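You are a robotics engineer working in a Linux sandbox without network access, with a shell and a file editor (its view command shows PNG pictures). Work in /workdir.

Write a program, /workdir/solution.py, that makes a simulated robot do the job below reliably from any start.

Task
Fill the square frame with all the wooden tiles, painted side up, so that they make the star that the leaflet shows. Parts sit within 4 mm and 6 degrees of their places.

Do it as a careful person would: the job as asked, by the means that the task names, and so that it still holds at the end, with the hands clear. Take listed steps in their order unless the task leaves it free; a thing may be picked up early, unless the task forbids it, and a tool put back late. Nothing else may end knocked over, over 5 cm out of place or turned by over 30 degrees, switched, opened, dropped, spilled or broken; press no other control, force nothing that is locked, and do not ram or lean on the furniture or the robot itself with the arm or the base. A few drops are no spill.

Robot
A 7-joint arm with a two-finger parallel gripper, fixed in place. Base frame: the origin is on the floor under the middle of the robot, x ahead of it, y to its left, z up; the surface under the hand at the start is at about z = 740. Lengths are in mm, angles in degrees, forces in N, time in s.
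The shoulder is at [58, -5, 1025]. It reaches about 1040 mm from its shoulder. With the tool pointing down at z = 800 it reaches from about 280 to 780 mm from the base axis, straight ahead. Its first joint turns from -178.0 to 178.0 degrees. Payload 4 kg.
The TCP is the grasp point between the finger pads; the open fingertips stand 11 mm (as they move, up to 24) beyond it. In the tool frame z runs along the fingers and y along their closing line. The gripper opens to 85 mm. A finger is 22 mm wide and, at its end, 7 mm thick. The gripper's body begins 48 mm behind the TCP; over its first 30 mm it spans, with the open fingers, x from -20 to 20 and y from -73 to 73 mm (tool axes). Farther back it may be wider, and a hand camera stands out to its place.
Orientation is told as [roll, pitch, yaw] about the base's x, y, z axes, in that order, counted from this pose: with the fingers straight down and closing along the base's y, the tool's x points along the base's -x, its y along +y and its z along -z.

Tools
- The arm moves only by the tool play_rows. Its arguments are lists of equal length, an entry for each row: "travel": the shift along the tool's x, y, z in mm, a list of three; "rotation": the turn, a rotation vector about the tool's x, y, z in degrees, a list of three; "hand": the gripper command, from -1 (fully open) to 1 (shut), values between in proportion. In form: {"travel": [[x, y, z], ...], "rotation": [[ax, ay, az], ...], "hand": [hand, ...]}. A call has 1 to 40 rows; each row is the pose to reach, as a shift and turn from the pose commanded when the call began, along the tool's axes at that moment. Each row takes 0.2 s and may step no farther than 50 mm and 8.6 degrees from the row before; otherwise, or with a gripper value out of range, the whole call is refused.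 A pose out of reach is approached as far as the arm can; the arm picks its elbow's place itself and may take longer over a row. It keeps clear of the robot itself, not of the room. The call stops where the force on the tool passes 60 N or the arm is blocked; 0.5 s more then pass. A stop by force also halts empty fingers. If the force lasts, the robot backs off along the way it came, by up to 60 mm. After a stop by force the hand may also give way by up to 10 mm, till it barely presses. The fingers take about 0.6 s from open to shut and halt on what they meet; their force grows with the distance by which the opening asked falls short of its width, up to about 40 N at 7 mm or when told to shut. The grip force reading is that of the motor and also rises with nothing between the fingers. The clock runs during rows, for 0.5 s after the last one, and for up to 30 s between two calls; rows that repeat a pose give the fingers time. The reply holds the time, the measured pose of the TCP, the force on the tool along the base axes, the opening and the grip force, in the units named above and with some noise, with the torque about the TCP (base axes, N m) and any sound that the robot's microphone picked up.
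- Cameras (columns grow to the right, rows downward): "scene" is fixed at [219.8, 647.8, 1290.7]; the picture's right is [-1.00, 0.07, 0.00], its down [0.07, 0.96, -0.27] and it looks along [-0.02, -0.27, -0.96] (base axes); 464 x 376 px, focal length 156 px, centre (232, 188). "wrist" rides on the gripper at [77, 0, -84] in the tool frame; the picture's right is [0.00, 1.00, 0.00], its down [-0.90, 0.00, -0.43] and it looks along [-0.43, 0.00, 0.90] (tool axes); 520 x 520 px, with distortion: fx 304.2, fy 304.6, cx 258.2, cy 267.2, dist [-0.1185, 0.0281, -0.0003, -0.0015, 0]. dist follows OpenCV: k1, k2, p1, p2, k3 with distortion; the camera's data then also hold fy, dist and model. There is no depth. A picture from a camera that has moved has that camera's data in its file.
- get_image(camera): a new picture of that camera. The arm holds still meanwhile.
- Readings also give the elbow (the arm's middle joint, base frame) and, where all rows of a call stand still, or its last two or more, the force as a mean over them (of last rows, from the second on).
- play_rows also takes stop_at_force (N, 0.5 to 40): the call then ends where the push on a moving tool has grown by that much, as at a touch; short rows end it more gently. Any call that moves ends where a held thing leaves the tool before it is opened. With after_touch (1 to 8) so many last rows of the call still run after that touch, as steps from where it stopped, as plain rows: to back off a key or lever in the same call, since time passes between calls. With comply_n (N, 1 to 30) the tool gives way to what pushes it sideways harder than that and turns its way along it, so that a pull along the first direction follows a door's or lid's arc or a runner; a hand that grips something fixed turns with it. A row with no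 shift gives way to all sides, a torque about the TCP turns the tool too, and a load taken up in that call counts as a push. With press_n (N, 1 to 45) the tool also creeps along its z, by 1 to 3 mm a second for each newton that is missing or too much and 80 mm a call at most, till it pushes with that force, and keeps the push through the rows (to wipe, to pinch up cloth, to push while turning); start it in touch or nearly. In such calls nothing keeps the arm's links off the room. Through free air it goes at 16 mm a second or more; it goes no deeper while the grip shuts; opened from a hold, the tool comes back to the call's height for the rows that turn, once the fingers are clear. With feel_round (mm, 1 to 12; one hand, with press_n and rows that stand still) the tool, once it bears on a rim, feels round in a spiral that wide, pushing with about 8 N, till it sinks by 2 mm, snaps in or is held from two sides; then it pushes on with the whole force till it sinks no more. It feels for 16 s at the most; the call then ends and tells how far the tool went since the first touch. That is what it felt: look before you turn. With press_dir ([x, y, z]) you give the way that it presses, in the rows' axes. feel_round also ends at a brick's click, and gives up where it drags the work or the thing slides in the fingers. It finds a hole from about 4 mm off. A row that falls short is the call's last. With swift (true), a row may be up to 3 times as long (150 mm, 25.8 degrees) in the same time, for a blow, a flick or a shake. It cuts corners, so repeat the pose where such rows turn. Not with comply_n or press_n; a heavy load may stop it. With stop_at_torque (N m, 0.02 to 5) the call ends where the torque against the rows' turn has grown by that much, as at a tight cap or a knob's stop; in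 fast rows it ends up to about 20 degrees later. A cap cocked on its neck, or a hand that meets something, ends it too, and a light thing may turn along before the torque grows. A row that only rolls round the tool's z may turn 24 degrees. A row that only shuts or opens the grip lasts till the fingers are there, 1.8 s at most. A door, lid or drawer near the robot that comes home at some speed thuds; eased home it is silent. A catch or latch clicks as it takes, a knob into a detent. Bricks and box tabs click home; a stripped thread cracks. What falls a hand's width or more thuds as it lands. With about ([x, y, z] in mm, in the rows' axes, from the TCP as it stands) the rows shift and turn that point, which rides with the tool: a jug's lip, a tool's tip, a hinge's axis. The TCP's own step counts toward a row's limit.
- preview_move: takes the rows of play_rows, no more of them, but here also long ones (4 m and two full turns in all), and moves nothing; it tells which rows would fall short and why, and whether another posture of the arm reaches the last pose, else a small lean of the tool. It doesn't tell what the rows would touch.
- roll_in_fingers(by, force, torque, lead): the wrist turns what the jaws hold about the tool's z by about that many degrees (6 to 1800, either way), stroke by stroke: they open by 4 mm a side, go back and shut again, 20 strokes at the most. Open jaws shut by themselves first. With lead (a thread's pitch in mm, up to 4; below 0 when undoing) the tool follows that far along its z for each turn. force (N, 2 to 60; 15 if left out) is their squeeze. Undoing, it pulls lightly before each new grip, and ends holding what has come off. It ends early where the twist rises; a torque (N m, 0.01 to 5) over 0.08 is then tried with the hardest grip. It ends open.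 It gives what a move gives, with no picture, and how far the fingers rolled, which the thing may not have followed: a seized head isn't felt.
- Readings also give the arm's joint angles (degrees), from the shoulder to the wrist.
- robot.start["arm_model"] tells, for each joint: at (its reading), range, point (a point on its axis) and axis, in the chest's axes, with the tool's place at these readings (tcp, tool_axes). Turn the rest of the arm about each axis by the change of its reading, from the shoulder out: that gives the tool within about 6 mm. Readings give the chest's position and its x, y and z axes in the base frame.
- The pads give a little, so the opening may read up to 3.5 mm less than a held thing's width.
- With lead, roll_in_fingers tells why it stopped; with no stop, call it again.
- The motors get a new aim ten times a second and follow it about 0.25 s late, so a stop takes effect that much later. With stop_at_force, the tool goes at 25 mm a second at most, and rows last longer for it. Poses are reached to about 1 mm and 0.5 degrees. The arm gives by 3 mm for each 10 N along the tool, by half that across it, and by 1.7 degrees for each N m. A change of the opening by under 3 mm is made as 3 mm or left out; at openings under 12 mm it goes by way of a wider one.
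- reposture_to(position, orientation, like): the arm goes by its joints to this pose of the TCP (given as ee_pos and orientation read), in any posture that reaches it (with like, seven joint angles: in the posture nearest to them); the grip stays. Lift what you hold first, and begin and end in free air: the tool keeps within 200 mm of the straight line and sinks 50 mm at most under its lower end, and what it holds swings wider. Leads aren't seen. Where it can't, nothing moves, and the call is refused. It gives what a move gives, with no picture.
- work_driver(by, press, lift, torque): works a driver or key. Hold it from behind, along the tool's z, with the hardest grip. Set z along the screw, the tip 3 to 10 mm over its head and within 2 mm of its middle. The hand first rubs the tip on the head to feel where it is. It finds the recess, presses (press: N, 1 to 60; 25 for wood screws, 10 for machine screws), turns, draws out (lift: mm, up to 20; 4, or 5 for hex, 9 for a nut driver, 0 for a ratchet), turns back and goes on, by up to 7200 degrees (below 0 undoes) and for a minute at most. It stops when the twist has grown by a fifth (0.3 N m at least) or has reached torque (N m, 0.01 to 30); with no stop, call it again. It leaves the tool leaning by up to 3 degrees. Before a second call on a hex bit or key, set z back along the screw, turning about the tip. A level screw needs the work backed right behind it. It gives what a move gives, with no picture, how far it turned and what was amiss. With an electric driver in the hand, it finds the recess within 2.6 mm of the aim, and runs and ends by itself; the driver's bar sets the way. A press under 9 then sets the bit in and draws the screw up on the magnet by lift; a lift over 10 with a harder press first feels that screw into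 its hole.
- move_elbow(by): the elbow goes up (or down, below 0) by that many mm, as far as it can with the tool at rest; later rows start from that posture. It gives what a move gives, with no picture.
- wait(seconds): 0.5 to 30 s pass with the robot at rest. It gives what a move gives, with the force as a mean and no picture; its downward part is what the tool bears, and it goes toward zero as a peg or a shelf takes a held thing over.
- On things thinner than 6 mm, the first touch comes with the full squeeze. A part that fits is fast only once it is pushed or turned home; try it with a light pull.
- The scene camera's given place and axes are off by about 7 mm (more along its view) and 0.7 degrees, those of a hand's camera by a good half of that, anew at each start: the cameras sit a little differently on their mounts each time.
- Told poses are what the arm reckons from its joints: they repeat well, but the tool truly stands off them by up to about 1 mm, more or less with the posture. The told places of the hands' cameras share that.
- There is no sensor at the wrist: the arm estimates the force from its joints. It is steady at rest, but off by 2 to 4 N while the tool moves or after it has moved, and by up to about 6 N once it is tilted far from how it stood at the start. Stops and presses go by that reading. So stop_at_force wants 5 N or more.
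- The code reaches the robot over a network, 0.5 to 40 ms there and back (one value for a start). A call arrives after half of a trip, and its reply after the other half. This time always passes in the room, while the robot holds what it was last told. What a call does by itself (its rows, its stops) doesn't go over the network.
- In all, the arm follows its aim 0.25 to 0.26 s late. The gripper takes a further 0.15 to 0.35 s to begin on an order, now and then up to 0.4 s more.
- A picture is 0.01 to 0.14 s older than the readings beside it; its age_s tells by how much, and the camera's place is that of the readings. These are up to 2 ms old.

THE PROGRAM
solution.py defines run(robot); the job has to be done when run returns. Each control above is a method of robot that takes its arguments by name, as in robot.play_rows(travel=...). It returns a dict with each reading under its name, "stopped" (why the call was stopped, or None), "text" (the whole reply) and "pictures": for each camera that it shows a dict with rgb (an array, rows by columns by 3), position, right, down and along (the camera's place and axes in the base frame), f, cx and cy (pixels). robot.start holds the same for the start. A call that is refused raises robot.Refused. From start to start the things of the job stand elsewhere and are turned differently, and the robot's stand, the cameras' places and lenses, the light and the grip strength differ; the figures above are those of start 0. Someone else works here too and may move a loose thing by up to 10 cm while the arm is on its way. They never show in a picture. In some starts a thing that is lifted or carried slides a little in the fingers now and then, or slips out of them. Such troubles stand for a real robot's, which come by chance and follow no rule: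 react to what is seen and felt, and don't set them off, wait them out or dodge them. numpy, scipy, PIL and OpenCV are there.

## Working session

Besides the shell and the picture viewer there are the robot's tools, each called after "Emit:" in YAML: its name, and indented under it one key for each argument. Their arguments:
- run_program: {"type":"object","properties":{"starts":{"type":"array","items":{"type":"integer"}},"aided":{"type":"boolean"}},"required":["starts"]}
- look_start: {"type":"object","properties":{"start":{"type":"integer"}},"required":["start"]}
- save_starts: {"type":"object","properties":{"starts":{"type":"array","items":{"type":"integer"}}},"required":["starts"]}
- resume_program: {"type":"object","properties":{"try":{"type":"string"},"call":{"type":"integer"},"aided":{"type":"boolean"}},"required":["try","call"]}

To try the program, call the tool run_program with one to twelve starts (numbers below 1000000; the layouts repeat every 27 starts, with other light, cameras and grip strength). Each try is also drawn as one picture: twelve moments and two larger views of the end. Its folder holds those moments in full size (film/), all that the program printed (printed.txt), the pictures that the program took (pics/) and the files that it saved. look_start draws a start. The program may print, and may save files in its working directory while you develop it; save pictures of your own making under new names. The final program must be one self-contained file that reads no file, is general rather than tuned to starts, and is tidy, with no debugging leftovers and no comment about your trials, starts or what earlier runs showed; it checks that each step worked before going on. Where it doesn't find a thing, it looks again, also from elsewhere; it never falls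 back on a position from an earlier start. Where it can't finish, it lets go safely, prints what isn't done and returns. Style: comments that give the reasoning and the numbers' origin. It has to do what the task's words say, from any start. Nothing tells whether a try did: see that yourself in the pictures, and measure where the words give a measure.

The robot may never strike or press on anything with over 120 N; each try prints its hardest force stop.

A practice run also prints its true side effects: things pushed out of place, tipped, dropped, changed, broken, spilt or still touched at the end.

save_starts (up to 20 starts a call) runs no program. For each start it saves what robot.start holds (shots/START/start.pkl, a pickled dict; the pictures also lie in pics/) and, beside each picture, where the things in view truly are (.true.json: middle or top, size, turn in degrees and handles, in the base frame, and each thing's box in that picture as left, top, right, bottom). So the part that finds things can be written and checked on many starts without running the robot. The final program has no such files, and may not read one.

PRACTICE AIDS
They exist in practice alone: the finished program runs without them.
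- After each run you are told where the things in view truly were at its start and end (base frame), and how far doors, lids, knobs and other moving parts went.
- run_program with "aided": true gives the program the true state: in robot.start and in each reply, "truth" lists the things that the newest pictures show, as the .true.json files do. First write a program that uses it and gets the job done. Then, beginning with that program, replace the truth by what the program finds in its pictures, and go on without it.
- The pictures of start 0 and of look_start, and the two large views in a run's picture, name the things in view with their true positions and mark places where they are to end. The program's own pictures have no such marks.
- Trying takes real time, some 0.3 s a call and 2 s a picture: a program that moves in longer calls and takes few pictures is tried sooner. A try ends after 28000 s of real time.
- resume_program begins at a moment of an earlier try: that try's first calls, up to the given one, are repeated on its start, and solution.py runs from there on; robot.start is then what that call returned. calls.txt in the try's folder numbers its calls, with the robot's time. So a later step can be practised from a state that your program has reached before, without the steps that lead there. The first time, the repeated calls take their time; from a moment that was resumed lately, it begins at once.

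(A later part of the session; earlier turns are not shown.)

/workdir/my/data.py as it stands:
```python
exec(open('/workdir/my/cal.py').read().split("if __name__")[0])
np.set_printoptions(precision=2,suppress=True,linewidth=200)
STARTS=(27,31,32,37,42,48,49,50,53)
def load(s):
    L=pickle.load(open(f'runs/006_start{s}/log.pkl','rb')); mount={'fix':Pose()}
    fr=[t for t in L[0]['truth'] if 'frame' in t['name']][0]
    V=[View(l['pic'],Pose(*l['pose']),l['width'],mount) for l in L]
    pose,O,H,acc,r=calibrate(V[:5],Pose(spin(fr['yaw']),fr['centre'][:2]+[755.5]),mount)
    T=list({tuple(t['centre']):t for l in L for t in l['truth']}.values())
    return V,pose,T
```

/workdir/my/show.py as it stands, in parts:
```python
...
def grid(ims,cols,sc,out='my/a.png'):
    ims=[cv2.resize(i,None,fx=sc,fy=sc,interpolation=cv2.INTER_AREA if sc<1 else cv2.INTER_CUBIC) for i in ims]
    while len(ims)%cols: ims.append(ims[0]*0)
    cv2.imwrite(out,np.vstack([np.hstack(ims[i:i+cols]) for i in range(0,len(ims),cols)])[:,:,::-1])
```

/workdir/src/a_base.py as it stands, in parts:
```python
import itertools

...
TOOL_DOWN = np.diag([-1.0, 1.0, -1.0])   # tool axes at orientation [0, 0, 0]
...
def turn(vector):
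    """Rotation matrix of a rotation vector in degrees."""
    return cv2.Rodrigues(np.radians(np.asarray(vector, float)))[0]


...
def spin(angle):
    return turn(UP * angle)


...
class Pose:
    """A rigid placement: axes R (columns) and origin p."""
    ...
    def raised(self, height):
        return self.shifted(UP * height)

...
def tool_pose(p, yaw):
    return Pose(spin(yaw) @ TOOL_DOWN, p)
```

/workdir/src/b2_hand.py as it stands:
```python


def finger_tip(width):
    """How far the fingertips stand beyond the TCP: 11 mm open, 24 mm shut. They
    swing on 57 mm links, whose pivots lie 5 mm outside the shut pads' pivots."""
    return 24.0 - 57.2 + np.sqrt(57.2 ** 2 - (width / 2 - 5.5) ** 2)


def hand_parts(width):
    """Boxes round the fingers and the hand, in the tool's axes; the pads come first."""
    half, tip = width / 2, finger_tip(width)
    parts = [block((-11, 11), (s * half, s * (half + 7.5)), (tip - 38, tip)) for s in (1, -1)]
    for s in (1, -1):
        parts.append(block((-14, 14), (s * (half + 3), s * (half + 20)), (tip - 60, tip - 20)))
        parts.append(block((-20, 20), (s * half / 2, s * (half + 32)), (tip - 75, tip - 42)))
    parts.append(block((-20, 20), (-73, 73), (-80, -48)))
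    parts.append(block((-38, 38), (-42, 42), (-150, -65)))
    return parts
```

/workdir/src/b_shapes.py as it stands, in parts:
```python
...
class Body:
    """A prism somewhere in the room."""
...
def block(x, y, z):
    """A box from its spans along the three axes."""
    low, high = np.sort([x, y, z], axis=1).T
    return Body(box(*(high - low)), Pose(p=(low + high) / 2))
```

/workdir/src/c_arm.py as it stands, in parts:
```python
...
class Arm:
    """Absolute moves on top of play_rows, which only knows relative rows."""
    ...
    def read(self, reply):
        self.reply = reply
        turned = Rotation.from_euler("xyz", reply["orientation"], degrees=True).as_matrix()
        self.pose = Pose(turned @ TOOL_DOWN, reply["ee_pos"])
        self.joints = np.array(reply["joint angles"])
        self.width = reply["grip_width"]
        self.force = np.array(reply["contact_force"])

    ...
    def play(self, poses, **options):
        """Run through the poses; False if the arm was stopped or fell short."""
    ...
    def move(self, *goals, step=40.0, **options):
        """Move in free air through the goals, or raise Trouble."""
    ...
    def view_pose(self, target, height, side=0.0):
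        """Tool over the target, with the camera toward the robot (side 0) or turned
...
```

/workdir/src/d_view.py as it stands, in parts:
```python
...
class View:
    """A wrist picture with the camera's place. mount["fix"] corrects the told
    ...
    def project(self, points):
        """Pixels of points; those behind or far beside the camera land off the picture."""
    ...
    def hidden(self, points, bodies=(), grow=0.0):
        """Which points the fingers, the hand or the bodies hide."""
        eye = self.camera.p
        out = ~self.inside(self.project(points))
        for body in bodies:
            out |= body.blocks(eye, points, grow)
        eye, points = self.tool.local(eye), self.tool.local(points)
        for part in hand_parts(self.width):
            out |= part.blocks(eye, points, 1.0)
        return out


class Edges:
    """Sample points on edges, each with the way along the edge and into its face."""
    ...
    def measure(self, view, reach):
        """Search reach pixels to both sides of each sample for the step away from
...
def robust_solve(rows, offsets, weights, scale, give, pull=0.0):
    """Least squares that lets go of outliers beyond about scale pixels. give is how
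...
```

View /workdir/my/a.png

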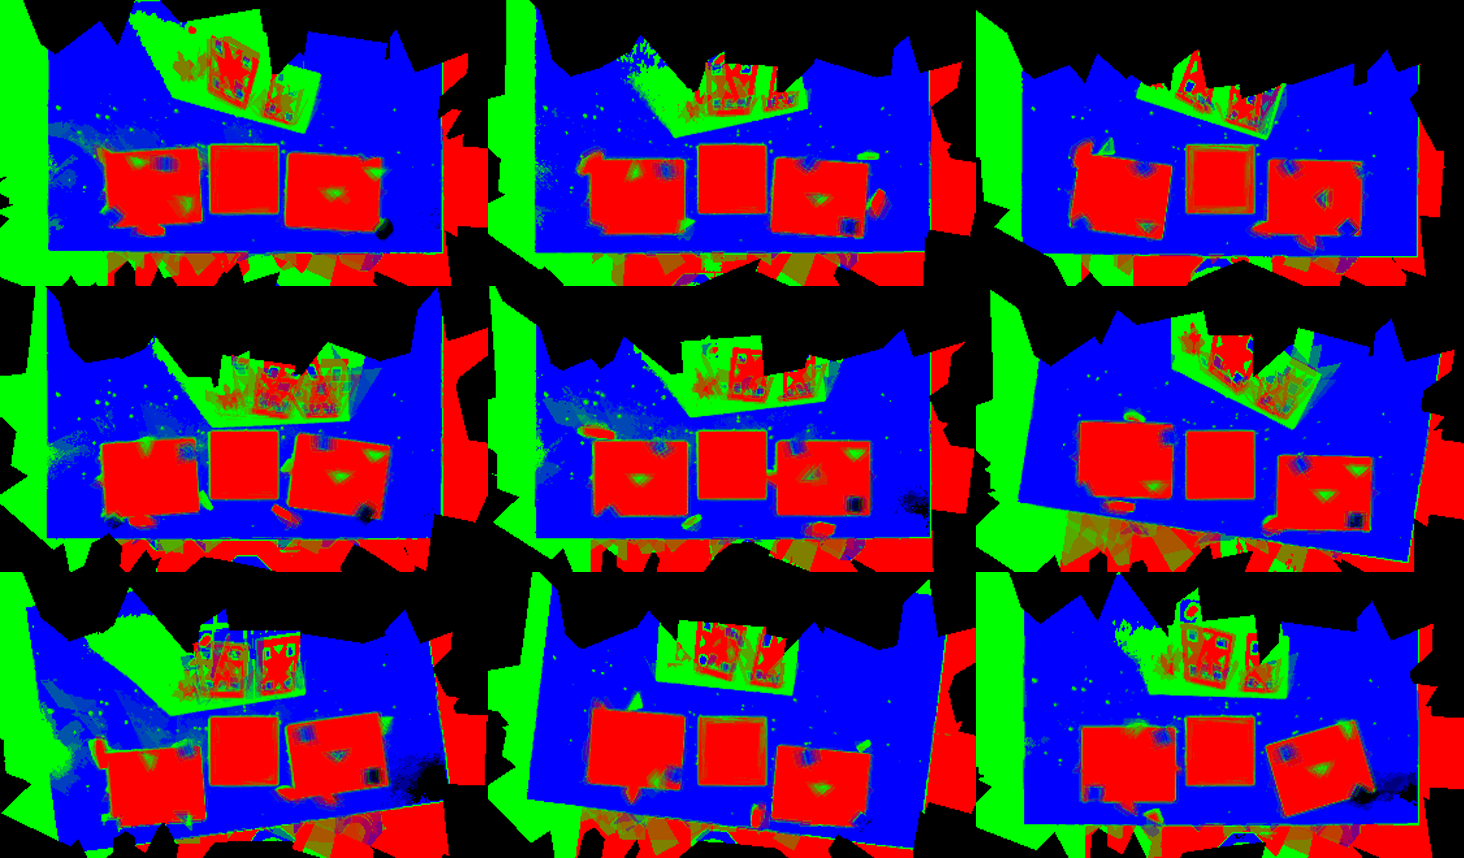

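```bash
cd /workdir; cat > my/exp.py <<'E'

import pickle
def run(robot):
    arm=Arm(robot); log=[]
    T=robot.start['truth']
    def pic(name,cam='wrist'):
        r=robot.get_image(camera=cam)
        log.append(dict(name=name,pic=r['pictures'][cam],pose=(arm.pose.R,arm.pose.p),width=arm.width,joints=arm.joints,truth=r['truth']))
    def hand(w):
        arm.opening=w; arm.play([arm.aim]); print(w,arm.width,arm.reply['grasp_force'],arm.reply['t'])
    for R,w in ((turn([65,0,0])@spin(-90)@TOOL_DOWN,85),(turn([65,0,0])@spin(-180)@TOOL_DOWN,85),(turn([65,0,0])@spin(-180)@TOOL_DOWN,33)):
        try: arm.move(Pose(R,[400,540,1030]))
        except Trouble as e: print(e)
        hand(w); pic('hand','scene')
    hand(85)
    c=np.array(T[0]['centre']); c[2]=750
    for h,side in ((140,-20),(110,-110),(140,-200),(110,-290)): arm.move(arm.view_pose(c,h,side)); pic('cal')
    for t,ang,w,dst in ((T[4],65+180,46,(-50,-50)),(T[7],46+90,32.5,(0,50)),(T[12],-46-22.5+180,32.5,(40,-30))):
        p=np.array(t['centre']); p[2]=t['foot_top_z'][1]-5+finger_tip(w)
        hand(w+16)
        if t['name'][0]=='d': ang=t['yaw']+180
        g=tool_pose(p,ang)
        arm.move(g.raised(60)); pic('above'); arm.move(g,step=15); pic('at'); hand(0); pic('shut'); arm.move(g.raised(50),step=15); pic('lifted')
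        d=tool_pose(np.r_[c[:2]+dst,p[2]-756+747.5],-135)
        arm.move(g.raised(60),d.raised(60)); pic('carried'); print(arm.width)
        arm.move(d.raised(12),step=15); pic('hover')
        for dz in (2,1,0,-1,-2): arm.play([d.raised(dz)]*2); print(dz,(arm.pose.p-d.p).round(1),arm.force,arm.reply['wrist_torque'])
        pic('pressed'); arm.play([d]*2)
        hand(w+6); pic('open'); arm.move(d.raised(60),step=15); pic('after')
    pickle.dump(log,open('log.pkl','wb'))
E
cat src/a_base.py src/b2_hand.py src/c_arm.py my/exp.py > solution.py; python3 -c "
import json;T=json.load(open('/workdir/shots/23/pics/000_scene.true.json'))['things'];print(T[4],T[7],T[12])"
```

```text
{'name': 'square tile', 'centre': [596.0, 311.0, 764.0], 'size': [46.0, 46.0, 16.0], 'yaw': 65.0, 'tilt': 0, 'foot_top_z': [756.0, 772.0], 'box': [150, 190, 168, 206]} {'name': 'triangle tile', 'centre': [574.0, 212.0, 764.0], 'size': [33.0, 65.0, 16.0], 'yaw': 46.0, 'tilt': 0, 'foot_top_z': [756.0, 772.0], 'box': [148, 164, 166, 178]} {'name': 'diamond tile', 'centre': [645.0, 153.0, 766.0], 'size': [79.0, 33.0, 21.0], 'yaw': -46.0, 'tilt': 0, 'foot_top_z': [756.0, 777.0], 'box': [121, 155, 147, 166]}
```

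Emit:
run_program:
  starts: [23]
  aided: true

```text
start 23: the program ran to its end; ended at 95 s after 91 calls; force stops 0; side effects: none; picture: runs/007_start23/film.png
truly, at the start (base frame, mm): square tile frame middle [428.0, 465.0, 748.0], turned -128.0 degrees; square tile middle [6.0, 655.0, 758.0], turned -101.0 degrees; square tile middle [249.0, 517.0, 764.0], turned -145.0 degrees; square tile middle [612.0, 64.0, 764.0], turned -168.0 degrees; square tile middle [596.0, 311.0, 764.0], turned 65.0 degrees; triangle tile middle [189.0, 541.0, 764.0], turned -36.0 degrees; triangle tile middle [285.0, 756.0, 748.0], turned 112.0 degrees; triangle tile middle [574.0, 212.0, 764.0], turned 46.0 degrees; triangle tile middle [750.0, 234.0, 752.0], turned -6.0 degrees; diamond tile middle [117.0, 560.0, 764.0], turned -160.0 degrees; diamond tile middle [182.0, 779.0, 766.0], turned -140.0 degrees; diamond tile middle [367.0, 265.0, 756.0], turned 45.0 degrees; diamond tile middle [645.0, 153.0, 766.0], turned -46.0 degrees; diamond tile middle [101.0, 703.0, 769.0], turned 44.0 degrees; diamond tile middle [266.0, 587.0, 769.0], turned -46.0 degrees; diamond tile middle [528.0, 163.0, 769.0], turned -39.0 degrees
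truly, at the end (base frame, mm): square tile frame middle [428.0, 465.0, 748.0], turned -128.0 degrees; square tile middle [6.0, 655.0, 758.0], turned -101.0 degrees; square tile middle [249.0, 517.0, 764.0], turned -145.0 degrees; square tile middle [381.0, 417.0, 760.0], turned 46.0 degrees; triangle tile middle [189.0, 541.0, 764.0], turned -36.0 degrees; triangle tile middle [285.0, 756.0, 748.0], turned 112.0 degrees; triangle tile middle [427.0, 515.0, 755.0], turned 135.0 degrees; diamond tile middle [117.0, 560.0, 764.0], turned -160.0 degrees; diamond tile middle [182.0, 779.0, 766.0], turned -140.0 degrees; diamond tile middle [367.0, 265.0, 756.0], turned 45.0 degrees; diamond tile middle [468.0, 435.0, 758.0], turned 44.0 degrees; diamond tile middle [101.0, 703.0, 769.0], turned 44.0 degrees; diamond tile middle [266.0, 587.0, 769.0], turned -46.0 degrees; diamond tile middle [528.0, 163.0, 769.0], turned -39.0 degrees; diamond tile middle [510.0, 279.0, 769.0], turned -44.0 degrees; mosaic board middle [578.0, 216.0, 748.0], turned -43.0 degrees
85 85.2 0.1 4.2
85 85.2 0.1 8.1
33 33.2 0.0 10.3
85 85.2 0.1 11.6
62 62.4 0.0 29.0
0 46.4 37.3 36.3
46.4
2 [0.3 0.7 7.4] [-1.7 -1.2  9.7] [-0.04, -0.05, -0.26]
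1 [0.7 1.1 7.5] [-1.9 -1.2 12.5] [0.13, -0.06, -0.21]
0 [1.2 1.6 7.4] [-0.1 -2.5 12.1] [0.26, 0.23, -0.06]
-1 [1.5 2.  7.4] [ 1.6 -2.7 14.9] [0.36, 0.26, -0.06]
-2 [1.6 2.5 7.4] [ 0.   0.6 15.6] [-0.2, -0.03, -0.16]
52 52.4 0.0 48.7
48.5 48.4 0.0 51.5
0 32.4 36.5 57.7
32.4
2 [ 0.  -0.3  2.1] [-0.5 -0.6  0.4] [0.29, 0.02, -0.15]
1 [-0.2 -0.4  0.8] [-1.8 -0.2  0.2] [0.21, -0.14, -0.17]
0 [-0.3 -0.2 -0.2] [-0.5 -0.9  0.1] [0.34, 0.03, -0.19]
-1 [-0.3 -0.1 -0.2] [-0.7 -1.   2.1] [0.3, 0.03, -0.2]
-2 [-0.2 -0.1 -0.2] [-1.6 -1.6  4. ] [0.26, -0.01, -0.19]
38.5 38.4 0.0 70.9
48.5 48.4 0.2 73.6
0 32.8 36.4 79.5
32.8
2 [ 0.5 -0.2  1.7] [ 0.  -1.1  0.4] [0.24, -0.02, -0.2]
1 [ 0.4 -0.2  0.8] [-0.9 -1.4 -0.2] [0.32, -0.09, -0.17]
0 [ 0.5 -0.1  0.3] [-0.3 -1.4  0.4] [0.33, -0.02, -0.13]
-1 [0.7 0.1 0.2] [-0.3 -1.   1.7] [0.22, 0.03, -0.13]
-2 [0.7 0.1 0.1] [-0.4 -1.2  3.4] [0.18, 0.07, -0.14]
38.5 38.4 0.0 93.0
```

```bash
cd /workdir; cat > my/h.py <<'E'
exec(open('/workdir/my/data.py').read())
L=pickle.load(open('runs/007_start23/log.pkl','rb')); mount={'fix':Pose()}
V=[View(l['pic'],Pose(*l['pose']),l['width'],mount) for l in L]
def draw(v,bodies,sc=1,im=None,col=(0,255,255)):
    if im is None: im=cv2.resize(v.rgb,None,fx=sc,fy=sc,interpolation=cv2.INTER_CUBIC)
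    for b in bodies:
        C=b.corners
        for a,c,f,g in b.shape.edges:
            P=(v.project(np.linspace(C[a],C[c],8))+.5)*sc-.5
            cv2.polylines(im,[np.int32(P*16)],False,col,1,cv2.LINE_AA,4)
    return im
if __name__=='__main__':
    ims=[]
    for v in V[:3]:
        parts=[Body(b.shape,v.tool@b.pose) for b in hand_parts(v.width)+[block((38,102),(-25,25),(-125,-70))]]
        x,y=v.project(v.tool([0,0,-100]))*3
        ims+=[cv2.getRectSubPix(draw(v,p,3),(480,480),(x,y)) for p in ([],parts)]
    grid(ims[::2]+ims[1::2],3,1)
    grid([l['pic']['rgb'] for l in L[7:] if l['name'] in('above','lifted','hover','after')],4,.72,'my/b.png')
E
python3 my/h.py
```

```text
(no output)
```

View /workdir/my/a.png

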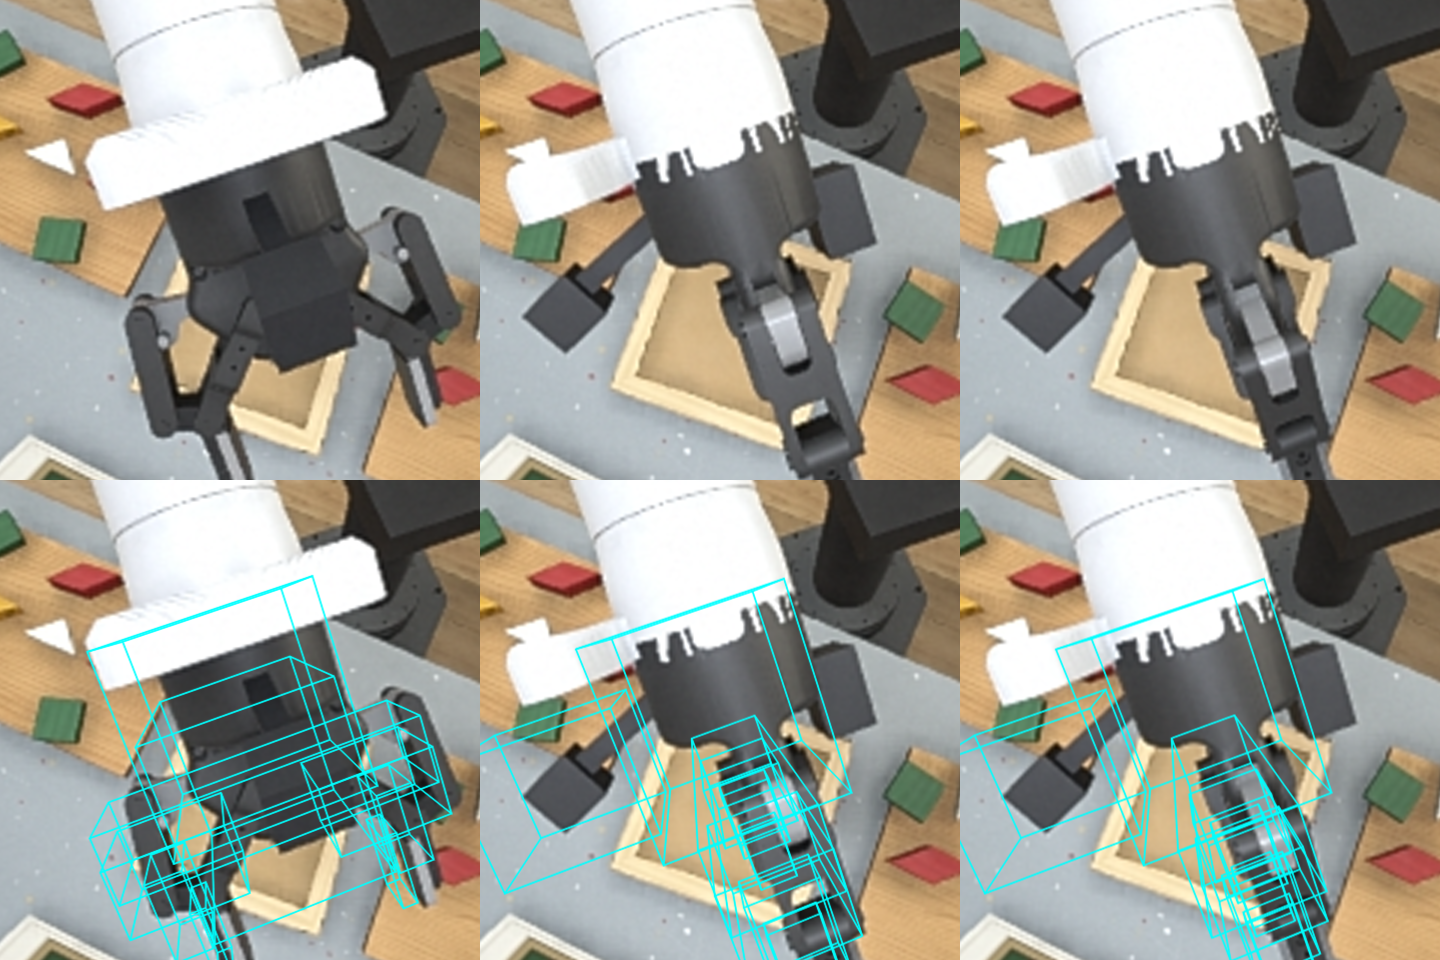

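View /workdir/my/b.png

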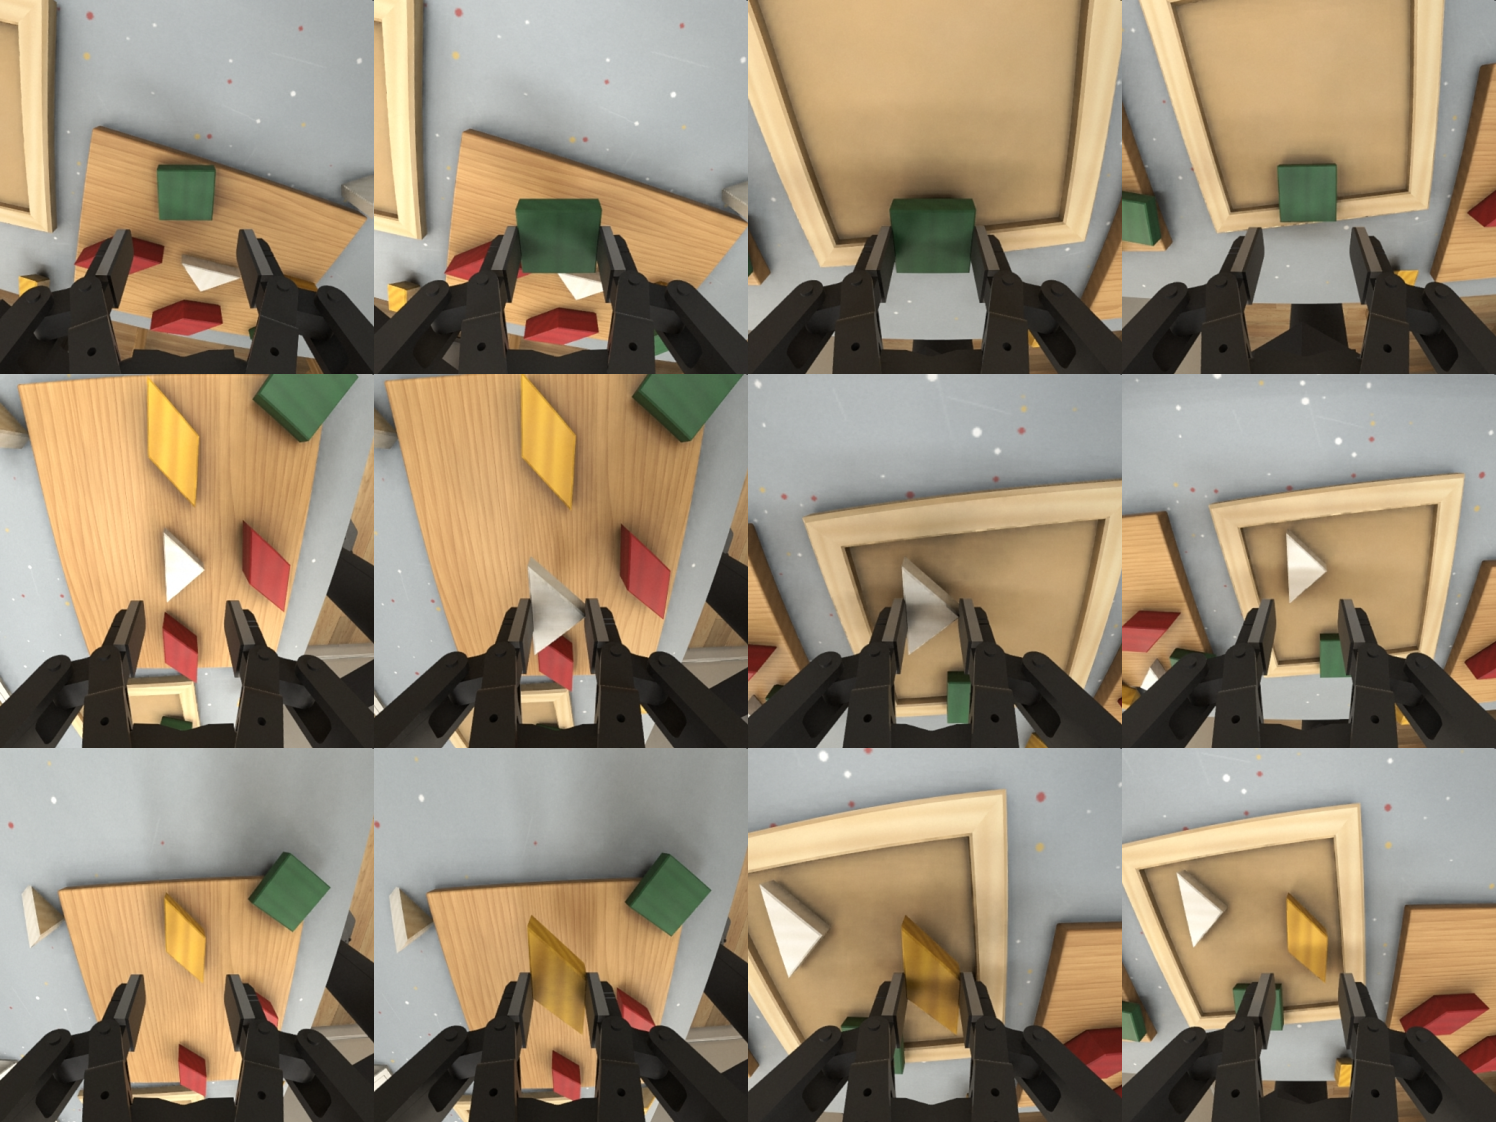

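```bash
cd /workdir
cat > src/b2_hand.py <<'E'


# -------------------------------------------------------------------- hand

def finger_tip(width):
    """How far the fingertips stand beyond the TCP: 11 mm open, 24 mm shut. They
    swing on 57 mm links that stand upright at an opening of 11 mm."""
    return 24.0 - 57.2 + np.sqrt(57.2 ** 2 - (width / 2 - 5.5) ** 2)


@functools.lru_cache(maxsize=None)
def hand_parts(width):
    """Boxes round the hand in the tool's axes, from the robot's description and its
    pictures: pads, finger links, body, camera, the wrist's modules and the wrist."""
    half, tip = width / 2, finger_tip(width)
    parts = [block((-11, 11), (s * half, s * (half + 7.5)), (tip - 38, tip)) for s in (1, -1)]
    for s in (1, -1):
        parts.append(block((-12, 12), (s * (half + 3), s * (half + 15)), (tip - 45, tip - 20)))
        parts.append(block((-15, 15), (s * (half + 1), s * (half + 31)), (tip - 65, tip - 38)))
        parts.append(block((-20, 20), (s * 10, s * min(half + 44, 73)), (-50, tip - 48)))
    parts.append(block((-20, 20), (-73, 73), (-85, -48)))
    parts.append(block((-32, 32), (-42, 42), (-100, -55)))
    parts.append(block((-54, 46), (-40, 40), (-145, -92)))
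    parts.append(block((68, 100), (-17, 17), (-116, -83)))
    parts.append(block((38, 76), (-48, 48), (-160, -125)))
    parts.append(block((-46, 46), (-46, 46), (-350, -140)))
    return parts
E
sed -i 's/^import itertools/import functools/' src/a_base.py
cat > my/pad.py <<'E'
exec(open('/workdir/my/data.py').read())
def draw(v,bodies,sc=1,im=None,col=(0,255,255)):
    if im is None: im=cv2.resize(v.rgb,None,fx=sc,fy=sc,interpolation=cv2.INTER_CUBIC)
    for b in bodies:
        C=b.corners
        for a,c,f,g in b.shape.edges:
            P=(v.project(np.linspace(C[a],C[c],8))+.5)*sc-.5
            cv2.polylines(im,[np.int32(P*16)],False,col,1,cv2.LINE_AA,4)
    return im
if __name__=='__main__':
  ims=[]
  for s in (27,32,42):
    V,pose,T=load(s); v=V[1]
    v.rgb=(255*(v.rgb/255.)**.6).astype('u1')
    im=draw(v,[Body(b.shape,v.tool@b.pose) for b in hand_parts(v.width)[:2]],3)
    x,y=v.project(v.tool([0,0,-5]))*3
    ims.append(cv2.getRectSubPix(im,(1300,480),(x,y)))
  grid(ims,1,1)
E
python3 my/pad.py
```

```text
numpy/_core/fromnumeric.py:3860: RuntimeWarning: Mean of empty slice.
  return _methods._mean(a, axis=axis, dtype=dtype,
numpy/_core/_methods.py:144: RuntimeWarning: invalid value encountered in scalar divide
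  ret = ret.dtype.type(ret / rcount)
```

View /workdir/my/a.png

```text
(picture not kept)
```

```bash
cd /workdir; sed -i 's/for part in hand_parts(self.width):/for part in hand_parts(self.width)[:PARTS_IN_VIEW]:/' src/d_view.py
sed -i 's/^def finger_tip(width):/PARTS_IN_VIEW = 10   # the first so many of hand_parts can show in a wrist picture\n\n\ndef finger_tip(width):/' src/b2_hand.py
cat >> my/pad.py <<'E'
  def pad_edges(v,shift):
    seg=[]; half=v.width/2+shift[3]; tip=finger_tip(v.width)
    for s in (1,-1):
        P=lambda x,y,z: v.tool(np.array([x,s*(half+y),tip+z])+shift[:3]); D=lambda *d: v.tool.R@(np.array(d)*[1,s,1])
        seg+=[(P(10,1,0),P(10,6,0),D(0,0,-1),s),(P(9,0,0),P(-6,0,0),D(0,0,-1),s),(P(-11,0,-6),P(-11,0,-30),D(1,0,0),s)]
    return Edges(seg,1)
  for s in STARTS:
    V,pose,T=load(s); sh=np.zeros(4)
    for reach in (8,8,4,3,2):
        A,b,w=[],[],[]
        for v in V[:6]:
            e=pad_edges(v,sh); o,wt,sl=e.measure(v,reach); l=sl@v.tool.R; A.append(np.c_[l,l[:,1]*e.rows[:,9]]); b.append(o); w.append(wt)
        A,b,w=np.vstack(A),np.hstack(b),np.hstack(w)
        st=robust_solve(A,b,w,max(reach/4,.5),[3,3,3,.01]); sh+=st
    print(s,sh,np.median(abs(b-A@st)))
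E
python3 my/pad.py
```

```text
27 [ 1.16  0.03 -3.    0.01] 0.44621053695350327
31 [ 1.1   0.66 -3.43  0.01] 0.5764934632792805
32 [ 0.68 -0.07 -4.4   0.01] 0.637237587957648
37 [ 0.12 -0.19 -3.76  0.01] 0.6022686857732789
42 [ 0.1  -0.43 -3.34  0.01] 0.8613516521984771
48 [-0.48 -0.17 -2.73  0.01] 0.8607482896830521
49 [ 1.15 -0.54 -2.68  0.01] 0.4920211323730388
50 [ 0.4   0.15 -2.77  0.01] 0.5181409089411437
53 [ 0.4  -0.04 -3.3   0.01] 0.8850668918673786
```

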